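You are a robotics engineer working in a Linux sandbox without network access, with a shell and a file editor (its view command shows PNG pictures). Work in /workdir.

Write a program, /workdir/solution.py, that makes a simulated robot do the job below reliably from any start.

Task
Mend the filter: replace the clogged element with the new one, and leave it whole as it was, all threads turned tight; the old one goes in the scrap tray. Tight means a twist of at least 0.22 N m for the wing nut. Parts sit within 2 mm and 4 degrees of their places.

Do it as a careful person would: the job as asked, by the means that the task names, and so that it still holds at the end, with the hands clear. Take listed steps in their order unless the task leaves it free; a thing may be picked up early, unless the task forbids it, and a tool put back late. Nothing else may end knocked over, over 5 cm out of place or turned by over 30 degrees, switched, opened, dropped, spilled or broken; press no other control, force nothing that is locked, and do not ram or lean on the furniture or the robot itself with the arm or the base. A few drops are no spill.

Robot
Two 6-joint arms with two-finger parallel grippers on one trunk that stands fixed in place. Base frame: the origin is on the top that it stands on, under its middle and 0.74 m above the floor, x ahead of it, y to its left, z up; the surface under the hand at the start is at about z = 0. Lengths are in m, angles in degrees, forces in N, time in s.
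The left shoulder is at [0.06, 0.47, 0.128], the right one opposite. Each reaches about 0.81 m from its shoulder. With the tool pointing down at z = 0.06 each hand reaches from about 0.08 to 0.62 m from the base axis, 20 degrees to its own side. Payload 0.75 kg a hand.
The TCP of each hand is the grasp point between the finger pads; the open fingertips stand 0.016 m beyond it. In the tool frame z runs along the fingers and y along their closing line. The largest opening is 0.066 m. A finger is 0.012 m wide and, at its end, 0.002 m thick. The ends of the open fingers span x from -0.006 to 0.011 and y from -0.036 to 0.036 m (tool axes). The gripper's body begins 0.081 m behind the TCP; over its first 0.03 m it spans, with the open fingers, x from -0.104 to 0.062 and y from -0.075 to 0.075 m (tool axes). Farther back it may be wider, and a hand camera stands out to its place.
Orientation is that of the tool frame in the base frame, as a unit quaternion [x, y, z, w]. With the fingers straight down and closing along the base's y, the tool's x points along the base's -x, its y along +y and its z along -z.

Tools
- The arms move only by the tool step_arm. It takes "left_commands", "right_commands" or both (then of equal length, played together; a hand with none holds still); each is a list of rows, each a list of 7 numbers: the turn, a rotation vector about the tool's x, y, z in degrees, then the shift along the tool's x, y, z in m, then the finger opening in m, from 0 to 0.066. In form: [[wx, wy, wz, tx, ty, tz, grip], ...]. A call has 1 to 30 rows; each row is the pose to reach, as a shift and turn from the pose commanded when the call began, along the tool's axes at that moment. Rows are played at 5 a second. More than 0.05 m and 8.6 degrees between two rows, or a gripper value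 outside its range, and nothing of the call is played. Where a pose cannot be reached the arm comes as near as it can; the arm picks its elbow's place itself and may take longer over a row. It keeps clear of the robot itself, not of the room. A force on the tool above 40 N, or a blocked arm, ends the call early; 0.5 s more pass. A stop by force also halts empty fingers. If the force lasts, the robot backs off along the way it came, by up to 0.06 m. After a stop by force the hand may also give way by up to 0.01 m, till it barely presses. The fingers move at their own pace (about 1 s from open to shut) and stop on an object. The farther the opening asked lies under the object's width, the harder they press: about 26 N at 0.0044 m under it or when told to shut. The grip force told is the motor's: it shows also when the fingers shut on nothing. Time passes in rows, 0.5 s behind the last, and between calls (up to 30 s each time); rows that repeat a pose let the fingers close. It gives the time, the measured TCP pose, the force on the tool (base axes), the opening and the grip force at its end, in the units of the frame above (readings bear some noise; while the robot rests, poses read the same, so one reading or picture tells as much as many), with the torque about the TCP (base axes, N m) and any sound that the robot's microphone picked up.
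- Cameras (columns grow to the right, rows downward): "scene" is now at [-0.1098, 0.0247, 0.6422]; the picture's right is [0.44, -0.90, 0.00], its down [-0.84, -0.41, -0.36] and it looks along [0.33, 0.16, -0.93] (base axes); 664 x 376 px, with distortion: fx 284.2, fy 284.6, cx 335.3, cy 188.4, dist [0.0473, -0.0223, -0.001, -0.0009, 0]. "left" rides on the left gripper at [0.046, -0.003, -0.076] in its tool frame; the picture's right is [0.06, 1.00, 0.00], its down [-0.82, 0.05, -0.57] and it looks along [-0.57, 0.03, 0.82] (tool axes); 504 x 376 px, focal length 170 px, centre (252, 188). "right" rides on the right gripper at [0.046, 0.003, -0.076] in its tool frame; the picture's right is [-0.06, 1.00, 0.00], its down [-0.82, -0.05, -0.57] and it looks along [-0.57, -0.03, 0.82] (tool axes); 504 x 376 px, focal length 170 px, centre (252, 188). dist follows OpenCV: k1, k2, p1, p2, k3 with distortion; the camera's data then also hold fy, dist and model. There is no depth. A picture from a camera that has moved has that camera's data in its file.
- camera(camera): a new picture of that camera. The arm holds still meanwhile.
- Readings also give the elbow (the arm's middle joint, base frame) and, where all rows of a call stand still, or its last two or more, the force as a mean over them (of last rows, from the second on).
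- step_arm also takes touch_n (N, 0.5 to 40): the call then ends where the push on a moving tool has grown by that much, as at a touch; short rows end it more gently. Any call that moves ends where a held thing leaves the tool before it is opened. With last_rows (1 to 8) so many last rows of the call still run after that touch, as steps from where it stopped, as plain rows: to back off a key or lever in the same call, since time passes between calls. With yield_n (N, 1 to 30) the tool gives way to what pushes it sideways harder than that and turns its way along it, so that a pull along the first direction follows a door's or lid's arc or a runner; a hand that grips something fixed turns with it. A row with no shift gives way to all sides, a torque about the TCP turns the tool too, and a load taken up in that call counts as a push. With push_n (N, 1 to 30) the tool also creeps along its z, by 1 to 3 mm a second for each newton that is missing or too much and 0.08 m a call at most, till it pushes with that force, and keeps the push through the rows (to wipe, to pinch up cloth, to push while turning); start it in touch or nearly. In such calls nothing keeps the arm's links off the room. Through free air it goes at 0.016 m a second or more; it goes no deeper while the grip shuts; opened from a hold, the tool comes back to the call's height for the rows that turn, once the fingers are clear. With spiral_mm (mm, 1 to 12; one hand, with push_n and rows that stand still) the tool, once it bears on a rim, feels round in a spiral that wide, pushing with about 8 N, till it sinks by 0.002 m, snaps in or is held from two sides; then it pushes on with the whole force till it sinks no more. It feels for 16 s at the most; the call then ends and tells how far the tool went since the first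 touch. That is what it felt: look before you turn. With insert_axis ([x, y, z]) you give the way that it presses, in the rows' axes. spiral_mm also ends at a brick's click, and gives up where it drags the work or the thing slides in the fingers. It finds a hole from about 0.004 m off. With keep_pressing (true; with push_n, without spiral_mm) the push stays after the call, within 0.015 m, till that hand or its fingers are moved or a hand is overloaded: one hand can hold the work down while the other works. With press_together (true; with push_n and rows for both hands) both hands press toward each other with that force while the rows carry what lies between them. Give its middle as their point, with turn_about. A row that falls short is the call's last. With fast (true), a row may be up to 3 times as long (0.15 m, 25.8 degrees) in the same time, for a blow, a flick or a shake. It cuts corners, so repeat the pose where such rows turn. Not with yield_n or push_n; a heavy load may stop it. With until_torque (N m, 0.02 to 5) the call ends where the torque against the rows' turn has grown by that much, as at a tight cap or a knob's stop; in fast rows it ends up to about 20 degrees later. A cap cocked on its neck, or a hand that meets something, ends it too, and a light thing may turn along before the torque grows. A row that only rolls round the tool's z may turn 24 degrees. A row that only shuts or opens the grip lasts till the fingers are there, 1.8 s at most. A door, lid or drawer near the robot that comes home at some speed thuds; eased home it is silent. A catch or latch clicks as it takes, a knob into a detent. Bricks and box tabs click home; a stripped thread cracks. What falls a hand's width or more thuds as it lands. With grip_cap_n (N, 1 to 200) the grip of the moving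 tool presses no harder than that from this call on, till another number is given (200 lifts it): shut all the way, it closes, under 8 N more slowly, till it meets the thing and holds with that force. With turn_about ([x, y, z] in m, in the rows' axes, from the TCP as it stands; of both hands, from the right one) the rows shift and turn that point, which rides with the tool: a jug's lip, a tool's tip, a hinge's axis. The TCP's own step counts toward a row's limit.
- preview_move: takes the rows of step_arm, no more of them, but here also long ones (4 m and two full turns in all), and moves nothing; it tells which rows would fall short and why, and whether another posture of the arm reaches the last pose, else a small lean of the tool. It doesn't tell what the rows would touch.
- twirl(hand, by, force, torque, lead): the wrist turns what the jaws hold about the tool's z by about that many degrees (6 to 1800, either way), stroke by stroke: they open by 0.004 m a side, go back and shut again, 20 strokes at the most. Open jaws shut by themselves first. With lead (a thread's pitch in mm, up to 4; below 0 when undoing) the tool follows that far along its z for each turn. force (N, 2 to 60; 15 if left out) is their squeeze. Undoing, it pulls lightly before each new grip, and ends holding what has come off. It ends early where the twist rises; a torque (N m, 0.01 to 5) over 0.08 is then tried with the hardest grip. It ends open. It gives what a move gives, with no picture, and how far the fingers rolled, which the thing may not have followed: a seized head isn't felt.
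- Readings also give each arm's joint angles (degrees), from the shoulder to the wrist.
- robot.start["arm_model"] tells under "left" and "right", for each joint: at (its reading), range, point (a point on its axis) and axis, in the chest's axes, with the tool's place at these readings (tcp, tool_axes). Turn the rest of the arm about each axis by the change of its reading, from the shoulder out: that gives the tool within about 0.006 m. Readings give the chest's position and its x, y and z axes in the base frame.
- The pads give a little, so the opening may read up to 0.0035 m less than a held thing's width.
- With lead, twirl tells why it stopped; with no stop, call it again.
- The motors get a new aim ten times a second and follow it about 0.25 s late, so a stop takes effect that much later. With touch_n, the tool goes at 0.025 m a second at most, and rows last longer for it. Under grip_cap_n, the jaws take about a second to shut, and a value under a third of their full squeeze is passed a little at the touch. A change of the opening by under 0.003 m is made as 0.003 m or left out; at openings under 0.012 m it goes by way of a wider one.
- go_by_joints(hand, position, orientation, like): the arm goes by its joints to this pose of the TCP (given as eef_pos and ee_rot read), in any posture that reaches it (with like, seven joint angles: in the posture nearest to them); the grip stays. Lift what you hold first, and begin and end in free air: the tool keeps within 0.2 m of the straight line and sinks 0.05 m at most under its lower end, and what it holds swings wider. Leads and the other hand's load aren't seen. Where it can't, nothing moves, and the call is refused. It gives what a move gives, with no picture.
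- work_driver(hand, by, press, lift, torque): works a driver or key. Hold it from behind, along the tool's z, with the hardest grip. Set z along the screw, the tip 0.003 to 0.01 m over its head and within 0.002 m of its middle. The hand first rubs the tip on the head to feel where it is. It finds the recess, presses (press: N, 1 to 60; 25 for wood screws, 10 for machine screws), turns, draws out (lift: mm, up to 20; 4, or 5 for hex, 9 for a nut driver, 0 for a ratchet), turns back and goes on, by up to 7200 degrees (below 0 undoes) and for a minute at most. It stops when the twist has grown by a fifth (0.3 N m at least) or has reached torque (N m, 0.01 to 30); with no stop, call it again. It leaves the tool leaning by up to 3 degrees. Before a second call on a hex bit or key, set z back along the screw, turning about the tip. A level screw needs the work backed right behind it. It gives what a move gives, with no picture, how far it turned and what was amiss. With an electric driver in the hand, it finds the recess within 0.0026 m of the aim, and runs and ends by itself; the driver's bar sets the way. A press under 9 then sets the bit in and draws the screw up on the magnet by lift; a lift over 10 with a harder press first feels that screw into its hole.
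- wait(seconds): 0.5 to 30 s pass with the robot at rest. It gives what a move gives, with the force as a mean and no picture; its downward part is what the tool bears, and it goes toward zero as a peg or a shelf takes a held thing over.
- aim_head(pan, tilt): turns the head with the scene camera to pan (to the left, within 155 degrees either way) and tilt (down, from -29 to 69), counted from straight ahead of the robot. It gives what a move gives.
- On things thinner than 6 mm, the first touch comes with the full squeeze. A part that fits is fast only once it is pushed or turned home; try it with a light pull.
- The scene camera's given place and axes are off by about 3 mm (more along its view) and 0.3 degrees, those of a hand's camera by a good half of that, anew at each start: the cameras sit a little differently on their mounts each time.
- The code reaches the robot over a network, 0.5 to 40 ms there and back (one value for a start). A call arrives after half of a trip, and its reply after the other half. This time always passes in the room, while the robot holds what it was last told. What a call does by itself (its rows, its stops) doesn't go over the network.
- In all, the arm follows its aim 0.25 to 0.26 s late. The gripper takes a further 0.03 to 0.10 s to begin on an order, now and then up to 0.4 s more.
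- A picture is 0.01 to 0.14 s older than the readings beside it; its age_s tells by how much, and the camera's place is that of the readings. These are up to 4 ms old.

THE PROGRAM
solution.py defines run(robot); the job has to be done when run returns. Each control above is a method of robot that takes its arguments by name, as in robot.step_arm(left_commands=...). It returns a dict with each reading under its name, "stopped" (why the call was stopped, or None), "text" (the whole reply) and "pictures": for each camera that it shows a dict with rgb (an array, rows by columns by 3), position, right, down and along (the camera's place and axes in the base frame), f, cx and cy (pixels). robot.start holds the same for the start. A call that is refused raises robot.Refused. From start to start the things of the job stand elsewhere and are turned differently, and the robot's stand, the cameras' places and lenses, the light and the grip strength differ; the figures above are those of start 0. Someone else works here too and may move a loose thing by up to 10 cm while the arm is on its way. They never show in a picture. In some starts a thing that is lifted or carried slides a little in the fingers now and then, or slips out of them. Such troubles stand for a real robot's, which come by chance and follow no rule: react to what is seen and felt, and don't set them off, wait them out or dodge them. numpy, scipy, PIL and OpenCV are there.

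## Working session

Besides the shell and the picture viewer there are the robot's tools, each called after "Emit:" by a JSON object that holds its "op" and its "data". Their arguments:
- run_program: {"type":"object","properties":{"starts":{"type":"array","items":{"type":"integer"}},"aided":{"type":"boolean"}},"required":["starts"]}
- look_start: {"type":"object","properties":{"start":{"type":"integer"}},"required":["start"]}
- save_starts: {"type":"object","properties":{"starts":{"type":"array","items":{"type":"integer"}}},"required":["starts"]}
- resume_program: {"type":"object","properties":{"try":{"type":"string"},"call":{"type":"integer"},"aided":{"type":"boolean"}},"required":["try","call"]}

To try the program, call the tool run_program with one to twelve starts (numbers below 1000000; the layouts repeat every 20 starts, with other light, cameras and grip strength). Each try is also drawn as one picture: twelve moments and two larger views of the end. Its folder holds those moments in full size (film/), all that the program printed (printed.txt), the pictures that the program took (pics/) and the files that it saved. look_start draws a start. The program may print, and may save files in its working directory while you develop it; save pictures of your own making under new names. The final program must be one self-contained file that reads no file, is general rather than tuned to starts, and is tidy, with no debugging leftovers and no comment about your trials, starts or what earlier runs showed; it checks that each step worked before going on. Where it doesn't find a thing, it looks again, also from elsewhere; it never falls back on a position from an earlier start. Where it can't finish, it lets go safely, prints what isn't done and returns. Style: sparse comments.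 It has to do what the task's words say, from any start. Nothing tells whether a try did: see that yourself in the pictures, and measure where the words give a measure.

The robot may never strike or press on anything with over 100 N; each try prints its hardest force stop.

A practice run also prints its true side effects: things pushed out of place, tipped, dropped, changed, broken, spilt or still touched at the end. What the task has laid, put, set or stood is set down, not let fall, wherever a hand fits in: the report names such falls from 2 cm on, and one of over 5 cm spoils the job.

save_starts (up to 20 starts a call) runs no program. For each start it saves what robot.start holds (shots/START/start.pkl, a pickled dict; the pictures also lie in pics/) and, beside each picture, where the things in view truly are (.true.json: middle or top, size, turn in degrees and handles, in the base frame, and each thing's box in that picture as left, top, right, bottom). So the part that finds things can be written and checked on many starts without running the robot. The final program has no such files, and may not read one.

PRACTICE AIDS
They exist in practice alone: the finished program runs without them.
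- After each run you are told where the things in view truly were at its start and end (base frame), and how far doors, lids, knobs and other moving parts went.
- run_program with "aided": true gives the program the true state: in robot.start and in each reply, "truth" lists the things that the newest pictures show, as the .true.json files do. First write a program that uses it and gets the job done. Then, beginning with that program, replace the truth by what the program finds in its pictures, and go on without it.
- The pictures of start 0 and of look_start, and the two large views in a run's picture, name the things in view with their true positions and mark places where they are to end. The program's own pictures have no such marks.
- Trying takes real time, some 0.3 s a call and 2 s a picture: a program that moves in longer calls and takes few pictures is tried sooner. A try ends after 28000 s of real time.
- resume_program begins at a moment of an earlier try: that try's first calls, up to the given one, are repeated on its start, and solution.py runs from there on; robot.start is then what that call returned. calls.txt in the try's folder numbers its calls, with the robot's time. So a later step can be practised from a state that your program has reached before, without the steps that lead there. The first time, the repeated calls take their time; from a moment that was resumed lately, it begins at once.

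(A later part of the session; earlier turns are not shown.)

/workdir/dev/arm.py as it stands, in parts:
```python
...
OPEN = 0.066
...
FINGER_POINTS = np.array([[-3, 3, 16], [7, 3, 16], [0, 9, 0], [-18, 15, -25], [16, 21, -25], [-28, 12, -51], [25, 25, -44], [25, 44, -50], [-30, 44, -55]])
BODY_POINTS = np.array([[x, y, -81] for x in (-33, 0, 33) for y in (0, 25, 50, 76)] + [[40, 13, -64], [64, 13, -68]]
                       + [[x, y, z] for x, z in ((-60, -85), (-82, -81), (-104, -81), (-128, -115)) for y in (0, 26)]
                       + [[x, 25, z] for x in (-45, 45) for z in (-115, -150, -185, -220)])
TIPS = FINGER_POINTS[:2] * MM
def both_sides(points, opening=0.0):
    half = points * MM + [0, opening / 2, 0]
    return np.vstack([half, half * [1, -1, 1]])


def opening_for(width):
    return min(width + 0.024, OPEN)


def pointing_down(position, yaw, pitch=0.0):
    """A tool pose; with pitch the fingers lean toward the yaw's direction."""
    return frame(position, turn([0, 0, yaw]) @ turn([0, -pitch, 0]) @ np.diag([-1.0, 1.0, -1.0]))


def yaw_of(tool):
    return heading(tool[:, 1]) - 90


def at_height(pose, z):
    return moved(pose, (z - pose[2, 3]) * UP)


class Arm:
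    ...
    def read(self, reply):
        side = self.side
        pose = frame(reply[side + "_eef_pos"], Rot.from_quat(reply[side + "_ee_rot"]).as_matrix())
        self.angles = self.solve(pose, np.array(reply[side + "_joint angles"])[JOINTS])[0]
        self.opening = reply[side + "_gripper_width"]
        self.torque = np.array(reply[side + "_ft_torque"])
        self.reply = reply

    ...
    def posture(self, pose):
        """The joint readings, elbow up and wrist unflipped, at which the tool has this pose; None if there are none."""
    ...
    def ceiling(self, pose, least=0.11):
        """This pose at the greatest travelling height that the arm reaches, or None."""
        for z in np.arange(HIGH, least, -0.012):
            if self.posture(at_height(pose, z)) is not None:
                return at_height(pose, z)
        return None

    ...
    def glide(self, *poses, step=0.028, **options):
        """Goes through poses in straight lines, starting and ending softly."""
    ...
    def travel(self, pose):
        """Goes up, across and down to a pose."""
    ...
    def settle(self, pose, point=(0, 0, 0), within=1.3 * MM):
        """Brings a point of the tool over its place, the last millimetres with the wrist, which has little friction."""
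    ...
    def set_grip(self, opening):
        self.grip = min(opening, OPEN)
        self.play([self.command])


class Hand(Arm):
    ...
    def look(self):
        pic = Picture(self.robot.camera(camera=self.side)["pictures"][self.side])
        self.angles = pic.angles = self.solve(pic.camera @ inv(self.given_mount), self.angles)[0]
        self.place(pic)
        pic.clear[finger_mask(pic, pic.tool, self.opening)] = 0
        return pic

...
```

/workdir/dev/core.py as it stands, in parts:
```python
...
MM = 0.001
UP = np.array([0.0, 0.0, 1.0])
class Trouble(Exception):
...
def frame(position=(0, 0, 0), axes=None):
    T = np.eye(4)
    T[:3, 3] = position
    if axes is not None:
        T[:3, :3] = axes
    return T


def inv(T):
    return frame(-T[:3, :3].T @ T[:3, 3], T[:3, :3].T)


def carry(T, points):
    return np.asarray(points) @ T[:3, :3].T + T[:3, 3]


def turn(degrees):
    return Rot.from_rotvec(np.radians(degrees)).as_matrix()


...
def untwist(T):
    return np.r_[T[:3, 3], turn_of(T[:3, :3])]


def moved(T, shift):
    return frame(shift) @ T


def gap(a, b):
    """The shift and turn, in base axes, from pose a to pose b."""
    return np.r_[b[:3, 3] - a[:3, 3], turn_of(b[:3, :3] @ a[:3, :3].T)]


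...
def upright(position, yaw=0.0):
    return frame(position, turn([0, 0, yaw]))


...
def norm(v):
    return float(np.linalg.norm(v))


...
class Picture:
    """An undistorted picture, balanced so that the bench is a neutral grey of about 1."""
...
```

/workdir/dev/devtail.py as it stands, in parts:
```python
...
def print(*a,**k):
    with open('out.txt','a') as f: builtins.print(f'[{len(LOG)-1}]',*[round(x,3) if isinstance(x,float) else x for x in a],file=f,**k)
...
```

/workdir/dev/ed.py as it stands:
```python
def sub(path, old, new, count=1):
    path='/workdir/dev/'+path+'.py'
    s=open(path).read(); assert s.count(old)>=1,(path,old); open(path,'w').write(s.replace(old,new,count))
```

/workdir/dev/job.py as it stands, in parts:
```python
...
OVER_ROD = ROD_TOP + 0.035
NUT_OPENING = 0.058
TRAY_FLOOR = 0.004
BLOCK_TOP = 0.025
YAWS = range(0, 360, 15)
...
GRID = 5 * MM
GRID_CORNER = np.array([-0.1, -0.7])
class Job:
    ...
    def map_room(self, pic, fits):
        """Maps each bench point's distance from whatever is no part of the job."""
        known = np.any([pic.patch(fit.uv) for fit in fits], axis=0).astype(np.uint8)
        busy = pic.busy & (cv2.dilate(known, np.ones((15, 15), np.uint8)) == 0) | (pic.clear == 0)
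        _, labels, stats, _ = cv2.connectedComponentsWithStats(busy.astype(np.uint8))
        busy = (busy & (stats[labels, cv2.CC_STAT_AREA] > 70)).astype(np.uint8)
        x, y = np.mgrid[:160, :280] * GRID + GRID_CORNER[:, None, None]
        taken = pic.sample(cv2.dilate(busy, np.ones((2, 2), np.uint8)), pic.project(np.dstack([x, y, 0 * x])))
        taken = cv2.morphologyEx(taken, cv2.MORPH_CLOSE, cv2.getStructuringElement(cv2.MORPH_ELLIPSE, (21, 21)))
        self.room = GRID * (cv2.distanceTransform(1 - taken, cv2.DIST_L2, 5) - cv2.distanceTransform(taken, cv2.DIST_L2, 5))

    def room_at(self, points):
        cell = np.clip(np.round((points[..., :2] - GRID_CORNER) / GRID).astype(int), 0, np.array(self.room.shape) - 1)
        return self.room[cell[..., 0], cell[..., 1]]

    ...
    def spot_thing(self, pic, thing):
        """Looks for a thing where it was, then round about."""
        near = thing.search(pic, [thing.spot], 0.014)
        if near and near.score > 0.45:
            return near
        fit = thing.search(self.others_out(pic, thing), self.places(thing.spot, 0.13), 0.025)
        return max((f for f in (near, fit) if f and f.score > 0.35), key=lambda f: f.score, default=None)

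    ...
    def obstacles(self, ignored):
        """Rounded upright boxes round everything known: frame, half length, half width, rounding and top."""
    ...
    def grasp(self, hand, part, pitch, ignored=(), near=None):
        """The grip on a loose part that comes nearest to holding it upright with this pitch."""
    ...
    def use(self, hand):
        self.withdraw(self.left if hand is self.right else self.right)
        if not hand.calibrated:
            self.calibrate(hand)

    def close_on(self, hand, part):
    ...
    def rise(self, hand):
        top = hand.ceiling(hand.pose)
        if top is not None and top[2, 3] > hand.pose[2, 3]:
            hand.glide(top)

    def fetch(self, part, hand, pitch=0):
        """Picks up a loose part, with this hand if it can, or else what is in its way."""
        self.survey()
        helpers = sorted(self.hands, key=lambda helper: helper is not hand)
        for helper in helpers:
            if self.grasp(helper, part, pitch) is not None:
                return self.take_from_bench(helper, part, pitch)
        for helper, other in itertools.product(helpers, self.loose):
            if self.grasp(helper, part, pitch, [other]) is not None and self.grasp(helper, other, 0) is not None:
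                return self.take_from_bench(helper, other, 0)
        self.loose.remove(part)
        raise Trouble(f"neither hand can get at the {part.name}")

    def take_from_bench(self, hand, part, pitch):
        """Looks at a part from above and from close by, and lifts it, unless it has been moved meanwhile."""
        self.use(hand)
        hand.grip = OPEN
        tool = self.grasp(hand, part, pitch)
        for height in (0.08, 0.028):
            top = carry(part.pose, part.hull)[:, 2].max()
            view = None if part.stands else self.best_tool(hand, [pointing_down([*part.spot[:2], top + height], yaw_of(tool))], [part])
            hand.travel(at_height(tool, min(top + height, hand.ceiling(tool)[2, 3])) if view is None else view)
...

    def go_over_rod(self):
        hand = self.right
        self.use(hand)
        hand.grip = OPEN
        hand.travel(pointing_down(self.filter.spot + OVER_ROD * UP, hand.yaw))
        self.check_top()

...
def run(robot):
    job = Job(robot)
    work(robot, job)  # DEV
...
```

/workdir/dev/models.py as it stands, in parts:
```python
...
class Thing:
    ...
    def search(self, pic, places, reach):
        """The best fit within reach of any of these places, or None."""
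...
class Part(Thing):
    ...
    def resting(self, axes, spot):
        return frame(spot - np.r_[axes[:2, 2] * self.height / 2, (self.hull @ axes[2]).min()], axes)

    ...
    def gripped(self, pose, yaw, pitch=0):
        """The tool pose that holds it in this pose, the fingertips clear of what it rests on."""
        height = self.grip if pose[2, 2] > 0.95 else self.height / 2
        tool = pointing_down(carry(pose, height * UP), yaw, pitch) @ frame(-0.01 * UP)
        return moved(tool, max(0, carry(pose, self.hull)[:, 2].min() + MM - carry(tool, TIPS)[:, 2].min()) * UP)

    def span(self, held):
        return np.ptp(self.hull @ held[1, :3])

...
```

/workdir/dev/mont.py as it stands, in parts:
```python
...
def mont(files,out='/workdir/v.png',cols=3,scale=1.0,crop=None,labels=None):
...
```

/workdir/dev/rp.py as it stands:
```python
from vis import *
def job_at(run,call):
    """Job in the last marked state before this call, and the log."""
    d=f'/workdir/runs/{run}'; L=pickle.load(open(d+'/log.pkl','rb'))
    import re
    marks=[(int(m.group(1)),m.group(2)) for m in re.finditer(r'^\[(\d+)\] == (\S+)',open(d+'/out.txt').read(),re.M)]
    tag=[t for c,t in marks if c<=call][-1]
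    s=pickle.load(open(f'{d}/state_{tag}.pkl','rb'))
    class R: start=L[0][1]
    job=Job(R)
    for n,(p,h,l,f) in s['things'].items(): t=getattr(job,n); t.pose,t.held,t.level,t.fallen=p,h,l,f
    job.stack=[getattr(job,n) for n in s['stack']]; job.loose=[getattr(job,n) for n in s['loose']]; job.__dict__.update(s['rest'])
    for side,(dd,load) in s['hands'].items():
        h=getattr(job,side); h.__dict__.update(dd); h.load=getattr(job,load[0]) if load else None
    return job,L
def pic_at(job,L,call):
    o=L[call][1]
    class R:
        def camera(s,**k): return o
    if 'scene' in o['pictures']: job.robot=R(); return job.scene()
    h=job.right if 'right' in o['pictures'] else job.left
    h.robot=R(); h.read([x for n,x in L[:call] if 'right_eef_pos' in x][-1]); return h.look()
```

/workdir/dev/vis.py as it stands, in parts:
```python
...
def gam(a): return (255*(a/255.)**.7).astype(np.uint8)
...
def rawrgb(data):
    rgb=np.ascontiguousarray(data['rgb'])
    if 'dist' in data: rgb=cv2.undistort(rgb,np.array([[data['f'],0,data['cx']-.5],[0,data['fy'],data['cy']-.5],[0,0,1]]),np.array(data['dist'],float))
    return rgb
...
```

```bash
cd /workdir && ./py - <<'EOF'
from ed import sub
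sub('models','< 0.5) != (z == 0)','< 0.47) != (z == 0)')
EOF
cat > dev/t8.py <<'EOF'
from rp import *
import os, multiprocessing as mp
def one(run):
    job,L=job_at(run,20); rng=np.random.default_rng(int(run[-3:])); out=[]
    job.stack=[]; job.loose=[]
    for k in range(60):
        part=[job.nut,job.nut,job.collar,job.cover,job.new][k%5]
        job.stack={job.nut:[job.new,job.collar,job.cover],job.collar:[job.new],job.cover:[job.new,job.collar],job.new:[]}[part]
        while True:
            spot=job.filter.spot+np.r_[rng.normal(0,.11,2),0]
            fall=np.zeros(3) if part is job.collar or rng.random()<.3 else part.falls[rng.integers(len(part.falls)) if rng.random()<.5 else 0]
            part.pose=part.resting(turn([0,0,rng.uniform(0,360)])@turn(fall),spot); part.level=0; part.fallen=True
            job.loose=[part]; pts=carry(part.pose,part.hull)
            gaps=[job.room_at(pts)+.3*pts[:,2]+.006]
            for pose,hx,hy,r,top in job.obstacles([part])[3:]:
                o=np.maximum(np.abs(carry(inv(pose),pts)[:,:2])-[hx,hy],0); gaps.append(np.maximum(np.linalg.norm(o,axis=1)-r-1e-6,pts[:,2]-top))
            if np.concatenate(gaps).min()>0: break
        ok=any(job.grasp(h,part,0) is not None for h in job.hands)
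        ok2=ok or (hasattr(job,'pinch') and any(job.pinch(h,part) is not None for h in job.hands))
        out.append((part.name,ok,ok2,spot,job.room_at(spot),norm(spot-job.filter.spot),norm(spot-job.tray.spot),norm((spot-job.right.shoulder)[:2]),part.stands))
    return out
if __name__=='__main__':
    runs=[os.path.basename(d) for d in sorted(glob.glob('runs/02[36]_*'))]
    with mp.Pool(os.cpu_count()) as p: O=sum(p.map(one,runs),[])
    pickle.dump(O,open('/tmp/mc.pkl','wb'))
    import collections
    def why(o): return 'room' if o[4]<.07 else 'shoulder' if o[7]<.25 else 'filter' if o[5]<.115 else 'tray' if o[6]<.12 else 'other'
    print(len(O),sum(not o[1] for o in O),sum(not o[2] for o in O))
    for j in (1,2): print(sorted(collections.Counter((o[0],why(o)) for o in O if not o[j]).items()))
EOF
nproc; time OMP_NUM_THREADS=1 ./py dev/t8.py
```

```text
2
1080 132 132
[(('collar', 'room'), 9), (('cover', 'filter'), 7), (('cover', 'other'), 1), (('cover', 'room'), 5), (('cover', 'tray'), 4), (('new element', 'filter'), 2), (('new element', 'room'), 16), (('new element', 'shoulder'), 1), (('new element', 'tray'), 3), (('wing nut', 'filter'), 18), (('wing nut', 'room'), 58), (('wing nut', 'shoulder'), 1), (('wing nut', 'tray'), 7)]
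[(('collar', 'room'), 9), (('cover', 'filter'), 7), (('cover', 'other'), 1), (('cover', 'room'), 5), (('cover', 'tray'), 4), (('new element', 'filter'), 2), (('new element', 'room'), 16), (('new element', 'shoulder'), 1), (('new element', 'tray'), 3), (('wing nut', 'filter'), 18), (('wing nut', 'room'), 58), (('wing nut', 'shoulder'), 1), (('wing nut', 'tray'), 7)]
real	0m26.109s
user	0m49.024s
sys	0m0.664s
```

```bash
cd /workdir && ./py - <<'EOF'
from ed import sub
sub('models','''    def gripped(self, pose, yaw, pitch=0):
        """The tool pose that holds it in this pose, the fingertips clear of what it rests on."""
        height = self.grip if pose[2, 2] > 0.95 else self.height / 2
        tool = pointing_down(carry(pose, height * UP), yaw, pitch) @ frame(-0.01 * UP)
        return moved(tool, max(0, carry(pose, self.hull)[:, 2].min() + MM - carry(tool, TIPS)[:, 2].min()) * UP)
''','''    def gripped(self, pose, yaw, pitch=0, bank=0):
        """The tool pose that holds it in this pose, the fingertips clear of what it rests on."""
        height = self.grip if pose[2, 2] > 0.95 else self.height / 2
        tool = pointing_down(carry(pose, height * UP), yaw, pitch) @ frame(axes=turn([bank, 0, 0])) @ frame(-0.01 * UP)
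        tips = carry(tool, both_sides(FINGER_POINTS[:2], self.span(inv(tool) @ pose) + 0.01))
        return moved(tool, max(0, carry(pose, self.hull)[:, 2].min() + MM - tips[:, 2].min()) * UP)
''')
sub('job','''    def clearance(self, tool, boxes, width):
        """How far the hand at this pose keeps from everything else, as it closes on this width."""
        body = carry(tool, both_sides(BODY_POINTS))
        points = np.vstack([body] + [carry(tool, both_sides(FINGER_POINTS, opening)) for opening in (width, opening_for(width))])
        gaps = [self.room_at(points) + 0.3 * points[:, 2], 10 * (body[:, 2] - 0.01)]
        for pose, half_x, half_y, rounding, top in boxes:
            outside = np.maximum(np.abs(carry(inv(pose), points)[:, :2]) - [half_x, half_y], 0)
            gaps.append(np.maximum(np.linalg.norm(outside, axis=1) - rounding, points[:, 2] - top))
        return np.concatenate(gaps).min()

    def best_tool(self, hand, tools, ignored=(), widths=None, costs=None):
''','''    def room_for(self, points, boxes):
        gaps = [self.room_at(points) + 0.3 * points[:, 2]]
        for pose, half_x, half_y, rounding, top in boxes:
            outside = np.abs(carry(inv(pose), points)[:, :2]) - [half_x, half_y]
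            beside = np.linalg.norm(np.maximum(outside, 0), axis=1) + np.minimum(outside.max(1), 0) - rounding
            gaps.append(np.maximum(beside, points[:, 2] - top))
        return np.concatenate(gaps).min()

    def clearance(self, tool, boxes, width):
        """How far the hand at this pose keeps from everything else, as it closes on this width."""
        body = carry(tool, both_sides(BODY_POINTS))
        fingers = [carry(tool, both_sides(FINGER_POINTS, opening)) for opening in (width, opening_for(width))]
        return min(self.room_for(np.vstack([body, *fingers]), boxes), 10 * (body[:, 2].min() - 0.01))

    def best_tool(self, hand, tools, ignored=(), widths=None, costs=None, least=0.0015):
''')
sub('job','if clearance > 0.0015:','if clearance > least:')
sub('job','''    def grip_for_tray(self):''','''    def pinch(self, hand, part):
        """A grip of any kind on a part that lies too close to something, and the shift that draws it clear; or None."""
        boxes, hull = self.obstacles([part]), carry(part.pose, part.hull)
        shifts = [turn([0, 0, yaw]) @ [0.07, 0, 0] for yaw in YAWS]
        shift = max(shifts, key=lambda shift: sum(min(self.room_for(hull + share * shift, boxes), 0.05) / share for share in (0.2, 0.5, 1)))
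        tools, widths = [], []
        for attitude in itertools.product(YAWS, (0, 20, 35, 50), (0, -20, 20, -35, 35) if part.height > 0.03 else (0,)):
            tool = part.gripped(part.pose, *attitude)
            width = part.span(inv(tool) @ part.pose)
            if width < 0.06 and self.clearance(moved(tool, shift), boxes, width) > 0 and hand.posture(moved(tool, shift)) is not None:
                tools.append(tool)
                widths.append(width - 0.014)
        tool = self.best_tool(hand, tools, [part], widths, least=-0.004)
        return None if tool is None else (tool, shift)

    def grip_for_tray(self):''')
EOF
time OMP_NUM_THREADS=1 ./py dev/t8.py
```

```text
1080 132 50
[(('collar', 'room'), 9), (('cover', 'filter'), 7), (('cover', 'other'), 1), (('cover', 'room'), 5), (('cover', 'tray'), 4), (('new element', 'filter'), 2), (('new element', 'room'), 16), (('new element', 'shoulder'), 1), (('new element', 'tray'), 3), (('wing nut', 'filter'), 18), (('wing nut', 'room'), 58), (('wing nut', 'shoulder'), 1), (('wing nut', 'tray'), 7)]
[(('collar', 'room'), 7), (('cover', 'filter'), 2), (('cover', 'other'), 1), (('cover', 'room'), 2), (('new element', 'room'), 3), (('wing nut', 'filter'), 2), (('wing nut', 'room'), 32), (('wing nut', 'tray'), 1)]
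real	0m49.608s
user	1m26.546s
sys	0m0.603s
```

```bash
cd /workdir && ./py - <<'EOF'
from rp import *
import os
for d in sorted(glob.glob('runs/026_*')):
    job,L=job_at(os.path.basename(d),20)
    t=[t for n,o in L[:6] for t in o.get('truth',[]) if t['name']=='filter leaflet' and 'centre' in t][0]
    P=upright([*t['centre'][:2],0],t['yaw']); s=-np.sign(P[0,1])
    pts=carry(P,[[x,s*t['size'][1]/2,0] for x in np.linspace(-.19,.19,7)])
    print(d[-3:],(job.room_at(pts)*1000).round(), (job.room_at(pts+P[:3,1]*s*.02)*1000).round(),job.scene_shift*1000)
O=pickle.load(open('/tmp/mc.pkl','rb'))
print(sorted(round(o[4]*1000) for o in O if not o[2] and o[0]=='wing nut'))
EOF
```

```text
108 [-10. -10.  -5. -10. -10. -10.  -7.] [15. 15. 18. 15. 15. 15. 15.] [2.5  3.08 0.  ]
112 [ 25.  14.  40. -15. -10. -10. -15.] [43. 32. 52. 10. 15. 15. 10.] [6.57 6.35 0.  ]
200 [-5. -5. -5.  7. 46.  5. -5.] [20. 20. 20. 22. 66. 16. 20.] [-3.75 -0.08  0.  ]
201 [ 5. -5. -5. 14. 38.  5.  5.] [21. 20. 20. 27. 54. 25. 25.] [-4.35 -3.07  0.  ]
204 [ -5. -10.  -5.   5.  -5.  -5.   5.] [18. 15. 18. 22. 20. 16. 25.] [-3.45  0.24  0.  ]
205 [ 27.  11.  38.  -5. -10.  -5.  -7.] [46. 32. 53. 20. 15. 21. 16.] [-0.31 -0.85  0.  ]
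206 [-5. 22.  5. -5. -7.  5.  5.] [20. 40. 21. 20. 15. 21. 21.] [-0.27  3.45  0.  ]
207 [ 22.  11.  46.  22.  -5. -10. -10.] [41. 31. 62. 32. 18. 15. 14.] [0.31 1.3  0.  ]
209 [ -5.  -5. -10.  11. -10. -10. -10.] [20. 20. 15. 31. 15. 15. 15.] [5.34 2.96 0.  ]
210 [-16. -10. -10. -11.  10.  11. -10.] [ 5. 15. 14. 11. 27. 28. 15.] [ 3.31 -1.87  0.  ]
[10, 10, 10, 14, 15, 15, 18, 20, 21, 25, 27, 33, 35, 36, 36, 37, 42, 42, 44, 46, 46, 46, 50, 50, 50, 53, 57, 62, 63, 65, 66, 68, 70, 75, 123]
```

```bash
cd /workdir && ./py - <<'EOF'
from rp import *
O=pickle.load(open('/tmp/mc.pkl','rb'))
print([((o[3][:2]*1000).round().astype(int).tolist(),round(o[4]*1000),round(o[5]*1000)) for o in O if not o[2] and o[0]=='wing nut'])
ims=[];lab=[]
for r in (112,207,200):
    job,L=job_at(f'026_start{r}',20)
    m=np.clip(128+job.room*1000,0,255).astype(np.uint8); m[job.room<0]=30
    im=cv2.cvtColor(m,cv2.COLOR_GRAY2RGB)
    t=[t for n,o in L[:6] for t in o.get('truth',[]) if t['name']=='filter leaflet' and 'centre' in t][0]
    P=upright([*t['centre'][:2],0],t['yaw'])
    q=carry(P,[[x*.21,y*.0965,0] for x,y in ((1,1),(1,-1),(-1,-1),(-1,1))]); c=((q[:,:2]-GRID_CORNER)/GRID)[:,::-1].astype(np.int32)
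    cv2.polylines(im,[c],True,(255,0,0)); cv2.circle(im,tuple(((job.filter.spot[:2]-GRID_CORNER)/GRID)[::-1].astype(int).tolist()),8,(0,0,255))
    ims+=[gam(rawrgb(L[4][1]['pictures']['scene']))[::1,::1],cv2.resize(im[::-1,::-1],None,fx=2.3,fy=2.3,interpolation=0)]
mont(ims,cols=2)
EOF
```

```text
[([333, -217], 36, 72), ([335, -214], 36, 74), ([707, -3], 25, 363), ([330, -161], 70, 67), ([370, -291], 14, 128), ([113, -448], 33, 275), ([399, -102], 42, 93), ([411, -10], 21, 115), ([420, -51], 27, 109), ([441, -60], 10, 129), ([404, -127], 50, 96), ([436, -102], 20, 128), ([379, -82], 65, 79), ([385, -134], 62, 76), ([330, -162], 75, 67), ([465, -191], 10, 203), ([329, -261], 57, 79), ([370, -246], 15, 110), ([293, -476], 37, 261), ([341, -275], 46, 97), ([112, -447], 35, 275), ([421, -29], 10, 119), ([390, -83], 66, 81), ([382, -47], 46, 77), ([550, 101], 44, 296), ([508, -146], 15, 147), ([412, -150], 42, 105), ([345, -25], 123, 148), ([401, -178], 50, 93), ([388, -129], 53, 77), ([388, -169], 46, 91), ([392, -132], 18, 89), ([385, -54], 50, 76), ([382, -87], 63, 73), ([376, -83], 68, 65)]
```

View /workdir/v.png

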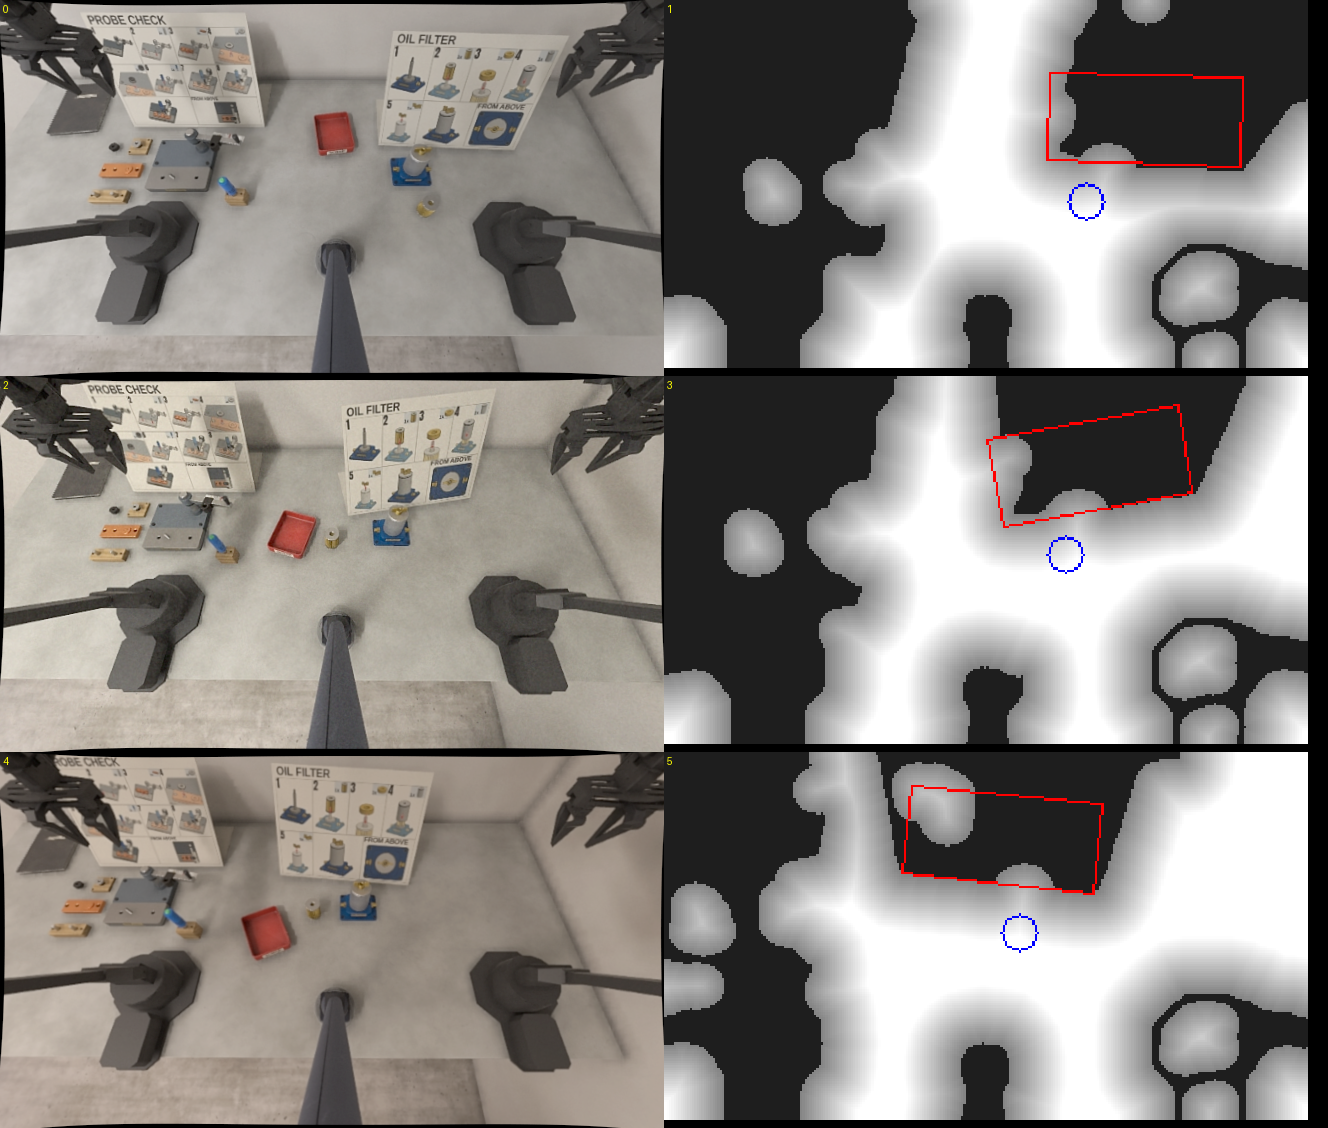

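```bash
cd /workdir && ./py - <<'EOF'
from ed import sub
import re
s=open('dev/job.py').read()
a=s.index('    def pinch(self'); b=s.index('    def grip_for_tray')
s=s[:a]+'''    def pinch(self, hand, part):
        """A grip of any kind on a part that lies too close to something, and the shift that draws it clear; or None."""
        banks = (0, -20, 20, -35, 35) if part.height > 0.03 else (0, -20, 20)
        tools = [part.gripped(part.pose, *attitude) for attitude in itertools.product(YAWS, (0, -20, 20, 35, 50), banks)]
        tools = [tool for tool in tools if part.span(inv(tool) @ part.pose) < 0.06]
        tool = self.best_tool(hand, tools, [part], [part.span(inv(tool) @ part.pose) - 0.014 for tool in tools], least=-0.005)
        if tool is None:
            return None
        boxes, hull, shares = self.obstacles([part]), carry(part.pose, part.hull), (0.2, 0.4, 0.7, 1)
        shifts = [shift for shift in (turn([0, 0, yaw]) @ [0.07, 0, 0] for yaw in YAWS) if hand.posture(moved(tool, shift)) is not None
                  and all(self.clearance(moved(tool, share * shift), boxes, part.span(inv(tool) @ part.pose) - 0.014) > -0.005 for share in shares)]
        shift = max(shifts, key=lambda shift: sum(min(self.room_for(hull + share * shift, boxes), 0.05) / share for share in shares), default=None)
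        return None if shift is None else (tool, shift)

'''+s[b:]
open('dev/job.py','w').write(s)
sub('job','''        taken = cv2.morphologyEx(taken''','''        fx, fy = self.filter.spot[:2]
        behind = np.argwhere((taken > 0) & (np.abs(x - fx - 0.13) < 0.07) & (np.abs(y - fy) < 0.14))
        if len(behind):
            # The filter hides the middle of what stands behind it.
            cv2.fillConvexPoly(taken, cv2.convexHull(behind[:, ::-1].astype(np.int32)), 1)
        taken = cv2.morphologyEx(taken''')
sub('t8','''rng=np.random''','''remap(job,L); rng=np.random''')
sub('t8','def one(run):','''def remap(job,L):
    pic=Picture(L[4][1]['pictures']['scene']); stack=job.stack; cal=job.right.calibrated; job.right.calibrated=False
    fits=[t.search(pic,[t.spot],.02) for t in (job.filter,job.tray,job.new)]
    job.map_room(pic,[f for f in fits if f]); job.right.calibrated=cal
def one(run):''')
EOF
time OMP_NUM_THREADS=1 ./py dev/t8.py; ./py - <<'EOF'
from t8 import *
for d in sorted(glob.glob('runs/026_*')):
    job,L=job_at(os.path.basename(d),20); remap(job,L)
    t=[t for n,o in L[:6] for t in o.get('truth',[]) if t['name']=='filter leaflet' and 'centre' in t][0]
    P=upright([*t['centre'][:2],0],t['yaw']); s=-np.sign(P[0,1])
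    pts=carry(P,[[x,s*t['size'][1]/2,0] for x in np.linspace(-.19,.19,9)])
    print(d[-3:],(job.room_at(pts)*1000).round(),job.room_at(job.filter.spot))
O=pickle.load(open('/tmp/mc.pkl','rb'))
print([((o[3][:2]*1000).round().astype(int).tolist(),round(o[4]*1000),round(o[5]*1000)) for o in O if not o[2] and o[0]=='wing nut'])
EOF
```

```text
1080 114 16
[(('collar', 'filter'), 1), (('collar', 'room'), 11), (('cover', 'filter'), 5), (('cover', 'other'), 1), (('cover', 'room'), 4), (('cover', 'tray'), 2), (('new element', 'room'), 15), (('new element', 'shoulder'), 1), (('new element', 'tray'), 2), (('wing nut', 'filter'), 21), (('wing nut', 'room'), 41), (('wing nut', 'shoulder'), 1), (('wing nut', 'tray'), 9)]
[(('collar', 'room'), 7), (('cover', 'filter'), 1), (('new element', 'room'), 2), (('wing nut', 'room'), 6)]
108 [-10. -10. -10. -10. -14. -10. -10. -10.  -7.] 0.13499999
112 [ 25.  10.  -5. -10. -15. -15. -10. -11. -15.] 0.08992248
200 [ -5.  -5.  -5.  -7. -10.  -7.  -7.  -5.  -5.] 0.095
201 [  5.  -5.  -5.  -5. -10.  -5.  -5.  -5.   5.] 0.120984495
204 [ -5.  -7. -10.  10.  15.   7.   5.  -5.  -5.] 0.14
205 [27. 15. 10.  5. -5. -5. -5. -5. -7.] 0.11795349
206 [ -5. -10.  -5. -10.  -5. -10.  -5.  -5.   5.] 0.11
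207 [ 22.  15.   5.  -5.  -5. -10.  -5.  -5. -10.] 0.08893798
209 [ -5. -10. -10. -10. -15. -10. -10. -10. -10.] 0.125
210 [-16. -15. -10. -14. -15. -15. -15. -15. -10.] 0.11
[([333, -217], 20, 72), ([335, -214], 20, 74), ([707, -3], 25, 363), ([348, -164], 20, 88), ([388, -129], 30, 77), ([382, -87], 40, 73)]
real	0m50.572s
user	1m37.123s
sys	0m0.878s
```

```bash
cd /workdir && ./py - <<'EOF'
from ed import sub
s=open('dev/job.py').read()
a=s.index('    def pinch(self'); b=s.index('    def grip_for_tray')
s=s[:a]+'''    def pinch(self, hand, part, near=None):
        """A grip of any kind, with the fingers barely open, on a part that lies too close to something."""
        banks = (0, -20, 20, -35, 35) if part.height > 0.03 else (0, -20, 20)
        tools = [part.gripped(part.pose, *attitude) for attitude in itertools.product(YAWS, (0, -20, 20, 35, 50), banks)]
        tools = [tool for tool in tools if part.span(inv(tool) @ part.pose) < 0.06]
        widths = [part.span(inv(tool) @ part.pose) - SNUG for tool in tools]
        costs = [0 if near is None else norm(gap(tool, near)[3:]) / 30 for tool in tools]
        return self.best_tool(hand, tools, [part], widths, costs, least=-0.005)

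    def way_out(self, hand, part):
        """The shift that best draws a pinched part clear."""
        boxes, hull, tool = self.obstacles([part]), carry(part.pose, part.hull), hand.pose

        def merit(shift):
            return sum((min(self.room_for(hull + share * shift, boxes), 0.05)
                        + 3 * min(self.clearance(moved(tool, share * shift), boxes, hand.opening - SNUG), 0)) / share for share in (0.2, 0.4, 0.7, 1))

        shifts = [turn([0, 0, yaw]) @ [0.07, 0, 0] for yaw in YAWS]
        return max((shift for shift in shifts if hand.ceiling(moved(tool, shift)) is not None and hand.posture(moved(tool, shift)) is not None),
                   key=merit, default=np.zeros(3))

'''+s[b:]
a=s.index('    def take_from_bench(self'); b=s.index('    def go_over_rod')
s=s[:a]+'''    def close_in(self, hand, part, choose, snug=0):
        """Looks at a part from above and from close by, and brings the fingers round it. Returns False if it has been moved."""
        self.use(hand)
        tool = choose()
        for height in (0.08, 0.028):
            if tool is None:
                return False
            top = carry(part.pose, part.hull)[:, 2].max()
            view = None if part.stands else self.best_tool(hand, [pointing_down([*part.spot[:2], top + height], yaw_of(tool))], [part])
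            hand.grip = opening_for(part.span(inv(tool) @ part.pose) - snug) if snug and view is None else OPEN
            hand.travel(at_height(tool, min(top + height, hand.ceiling(tool)[2, 3])) if view is None else view)
            fit = self.spot_thing(hand.look(), part)
            if fit is None and height < 0.05 and snug:
                break
            if fit is None and height < 0.05 and not part.fallen:
                return False
            if fit is None:
                self.loose.remove(part)
                raise Trouble(f"the {part.name} isn't where it was")
            before, part.pose, part.level = part.spot, fit.pose, fit.level
            print("  seen", part.name, round(fit.score, 2), round(fit.share, 2), (part.spot - before) * 1000, untwist(fit.pose) * K)  # DEV
            before, tool = tool, choose(near=tool)
            if tool is None or norm(gap(before, tool)[:2]) > 0.025:
                return False
        hand.grip = opening_for(part.span(inv(tool) @ part.pose) - snug)
        above = at_height(tool, hand.pose[2, 3])
        if norm(gap(hand.pose, above)[3:]) > 25:
            hand.travel(above)
        hand.settle(above, within=2 * MM)
        hand.glide(tool, step=0.01, touch_n=15)
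        hand.settle(tool, within=(3 if snug else 1.3) * MM)
        return True

    def take_from_bench(self, hand, part, pitch):
        if self.close_in(hand, part, functools.partial(self.grasp, hand, part, pitch)):
            part.fallen = not part.stands
            self.close_on(hand, part)
            self.loose.remove(part)
            hand.glide(hand.ceiling(hand.pose))

    def draw_clear(self, hand, part):
        """Draws a part along the bench to where there is room for a good grip. It then has to be found anew."""
        if self.close_in(hand, part, functools.partial(self.pinch, hand, part), SNUG):
            hand.set_grip(0)
            shift, start = self.way_out(hand, part), hand.pose
            print("  draw", part.name, hand.opening, shift * 1000, untwist(start) * K)  # DEV
            self.loose.remove(part)
            hand.glide(moved(start, shift + 2 * MM * UP), step=0.005, free=False, touch_n=18)
            part.pose = moved(part.pose, gap(start, hand.pose)[:3])
            hand.set_grip(opening_for(hand.opening - SNUG))
            self.rise(hand)

'''+s[b:]
open('dev/job.py','w').write(s)
sub('job','''        self.loose.remove(part)
        raise Trouble(f"neither hand''','''        for helper in helpers:
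            if self.pinch(helper, part) is not None:
                return self.draw_clear(helper, part)
        self.loose.remove(part)
        raise Trouble(f"neither hand''')
sub('job','NUT_OPENING = 0.058\n','NUT_OPENING = 0.058\nSNUG = 0.013\n')
EOF
grep -n "top = \|def rise" -A1 dev/job.py | head -20; grep -n "==" runs/026_start209/out.txt | sed -n 14,24p; sed -n 236,243p runs/026_start209/calls.txt | cut -c1-120
```

```text
142:        top = [rod + (self.stack[-1].seat + self.stack[-1].height) * UP] if self.stack else []
143-        block = [rod + BLOCK_TOP * UP + [x, y, 0] for x in (-0.022, 0.022) for y in (-0.022, 0.022)]
--
404:    def rise(self, hand):
405:        top = hand.ceiling(hand.pose)
406-        if top is not None and top[2, 3] > hand.pose[2, 3]:
--
432:            top = carry(part.pose, part.hull)[:, 2].max()
433-            view = None if part.stands else self.best_tool(hand, [pointing_down([*part.spot[:2], top + height], yaw_of(tool))], [part])
134:[174] == 13 293.7 401.337
145:[183] == 14t 305.7 416.323
148:[188] == 15 312.2 426.092
157:[196] == 16 326.0 444.848
163:[206] == 17 341.7 469.403
171:[214] == 18 353.3 485.221
177:[226] == 19 374.2 513.408
187:[235] == 20t 386.5 529.24
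190:[240] == 21 394.2 543.814
195:[241] == 22t 394.2 550.824
198:[246] == 23 407.5 572.102
236 387.6 s step_arm
237 389.8 s step_arm
238 390.5 s step_arm
239 394.2 s step_arm
240 394.2 s camera
241 401.7 s camera
242 402.7 s step_arm
243 404.2 s step_arm
```

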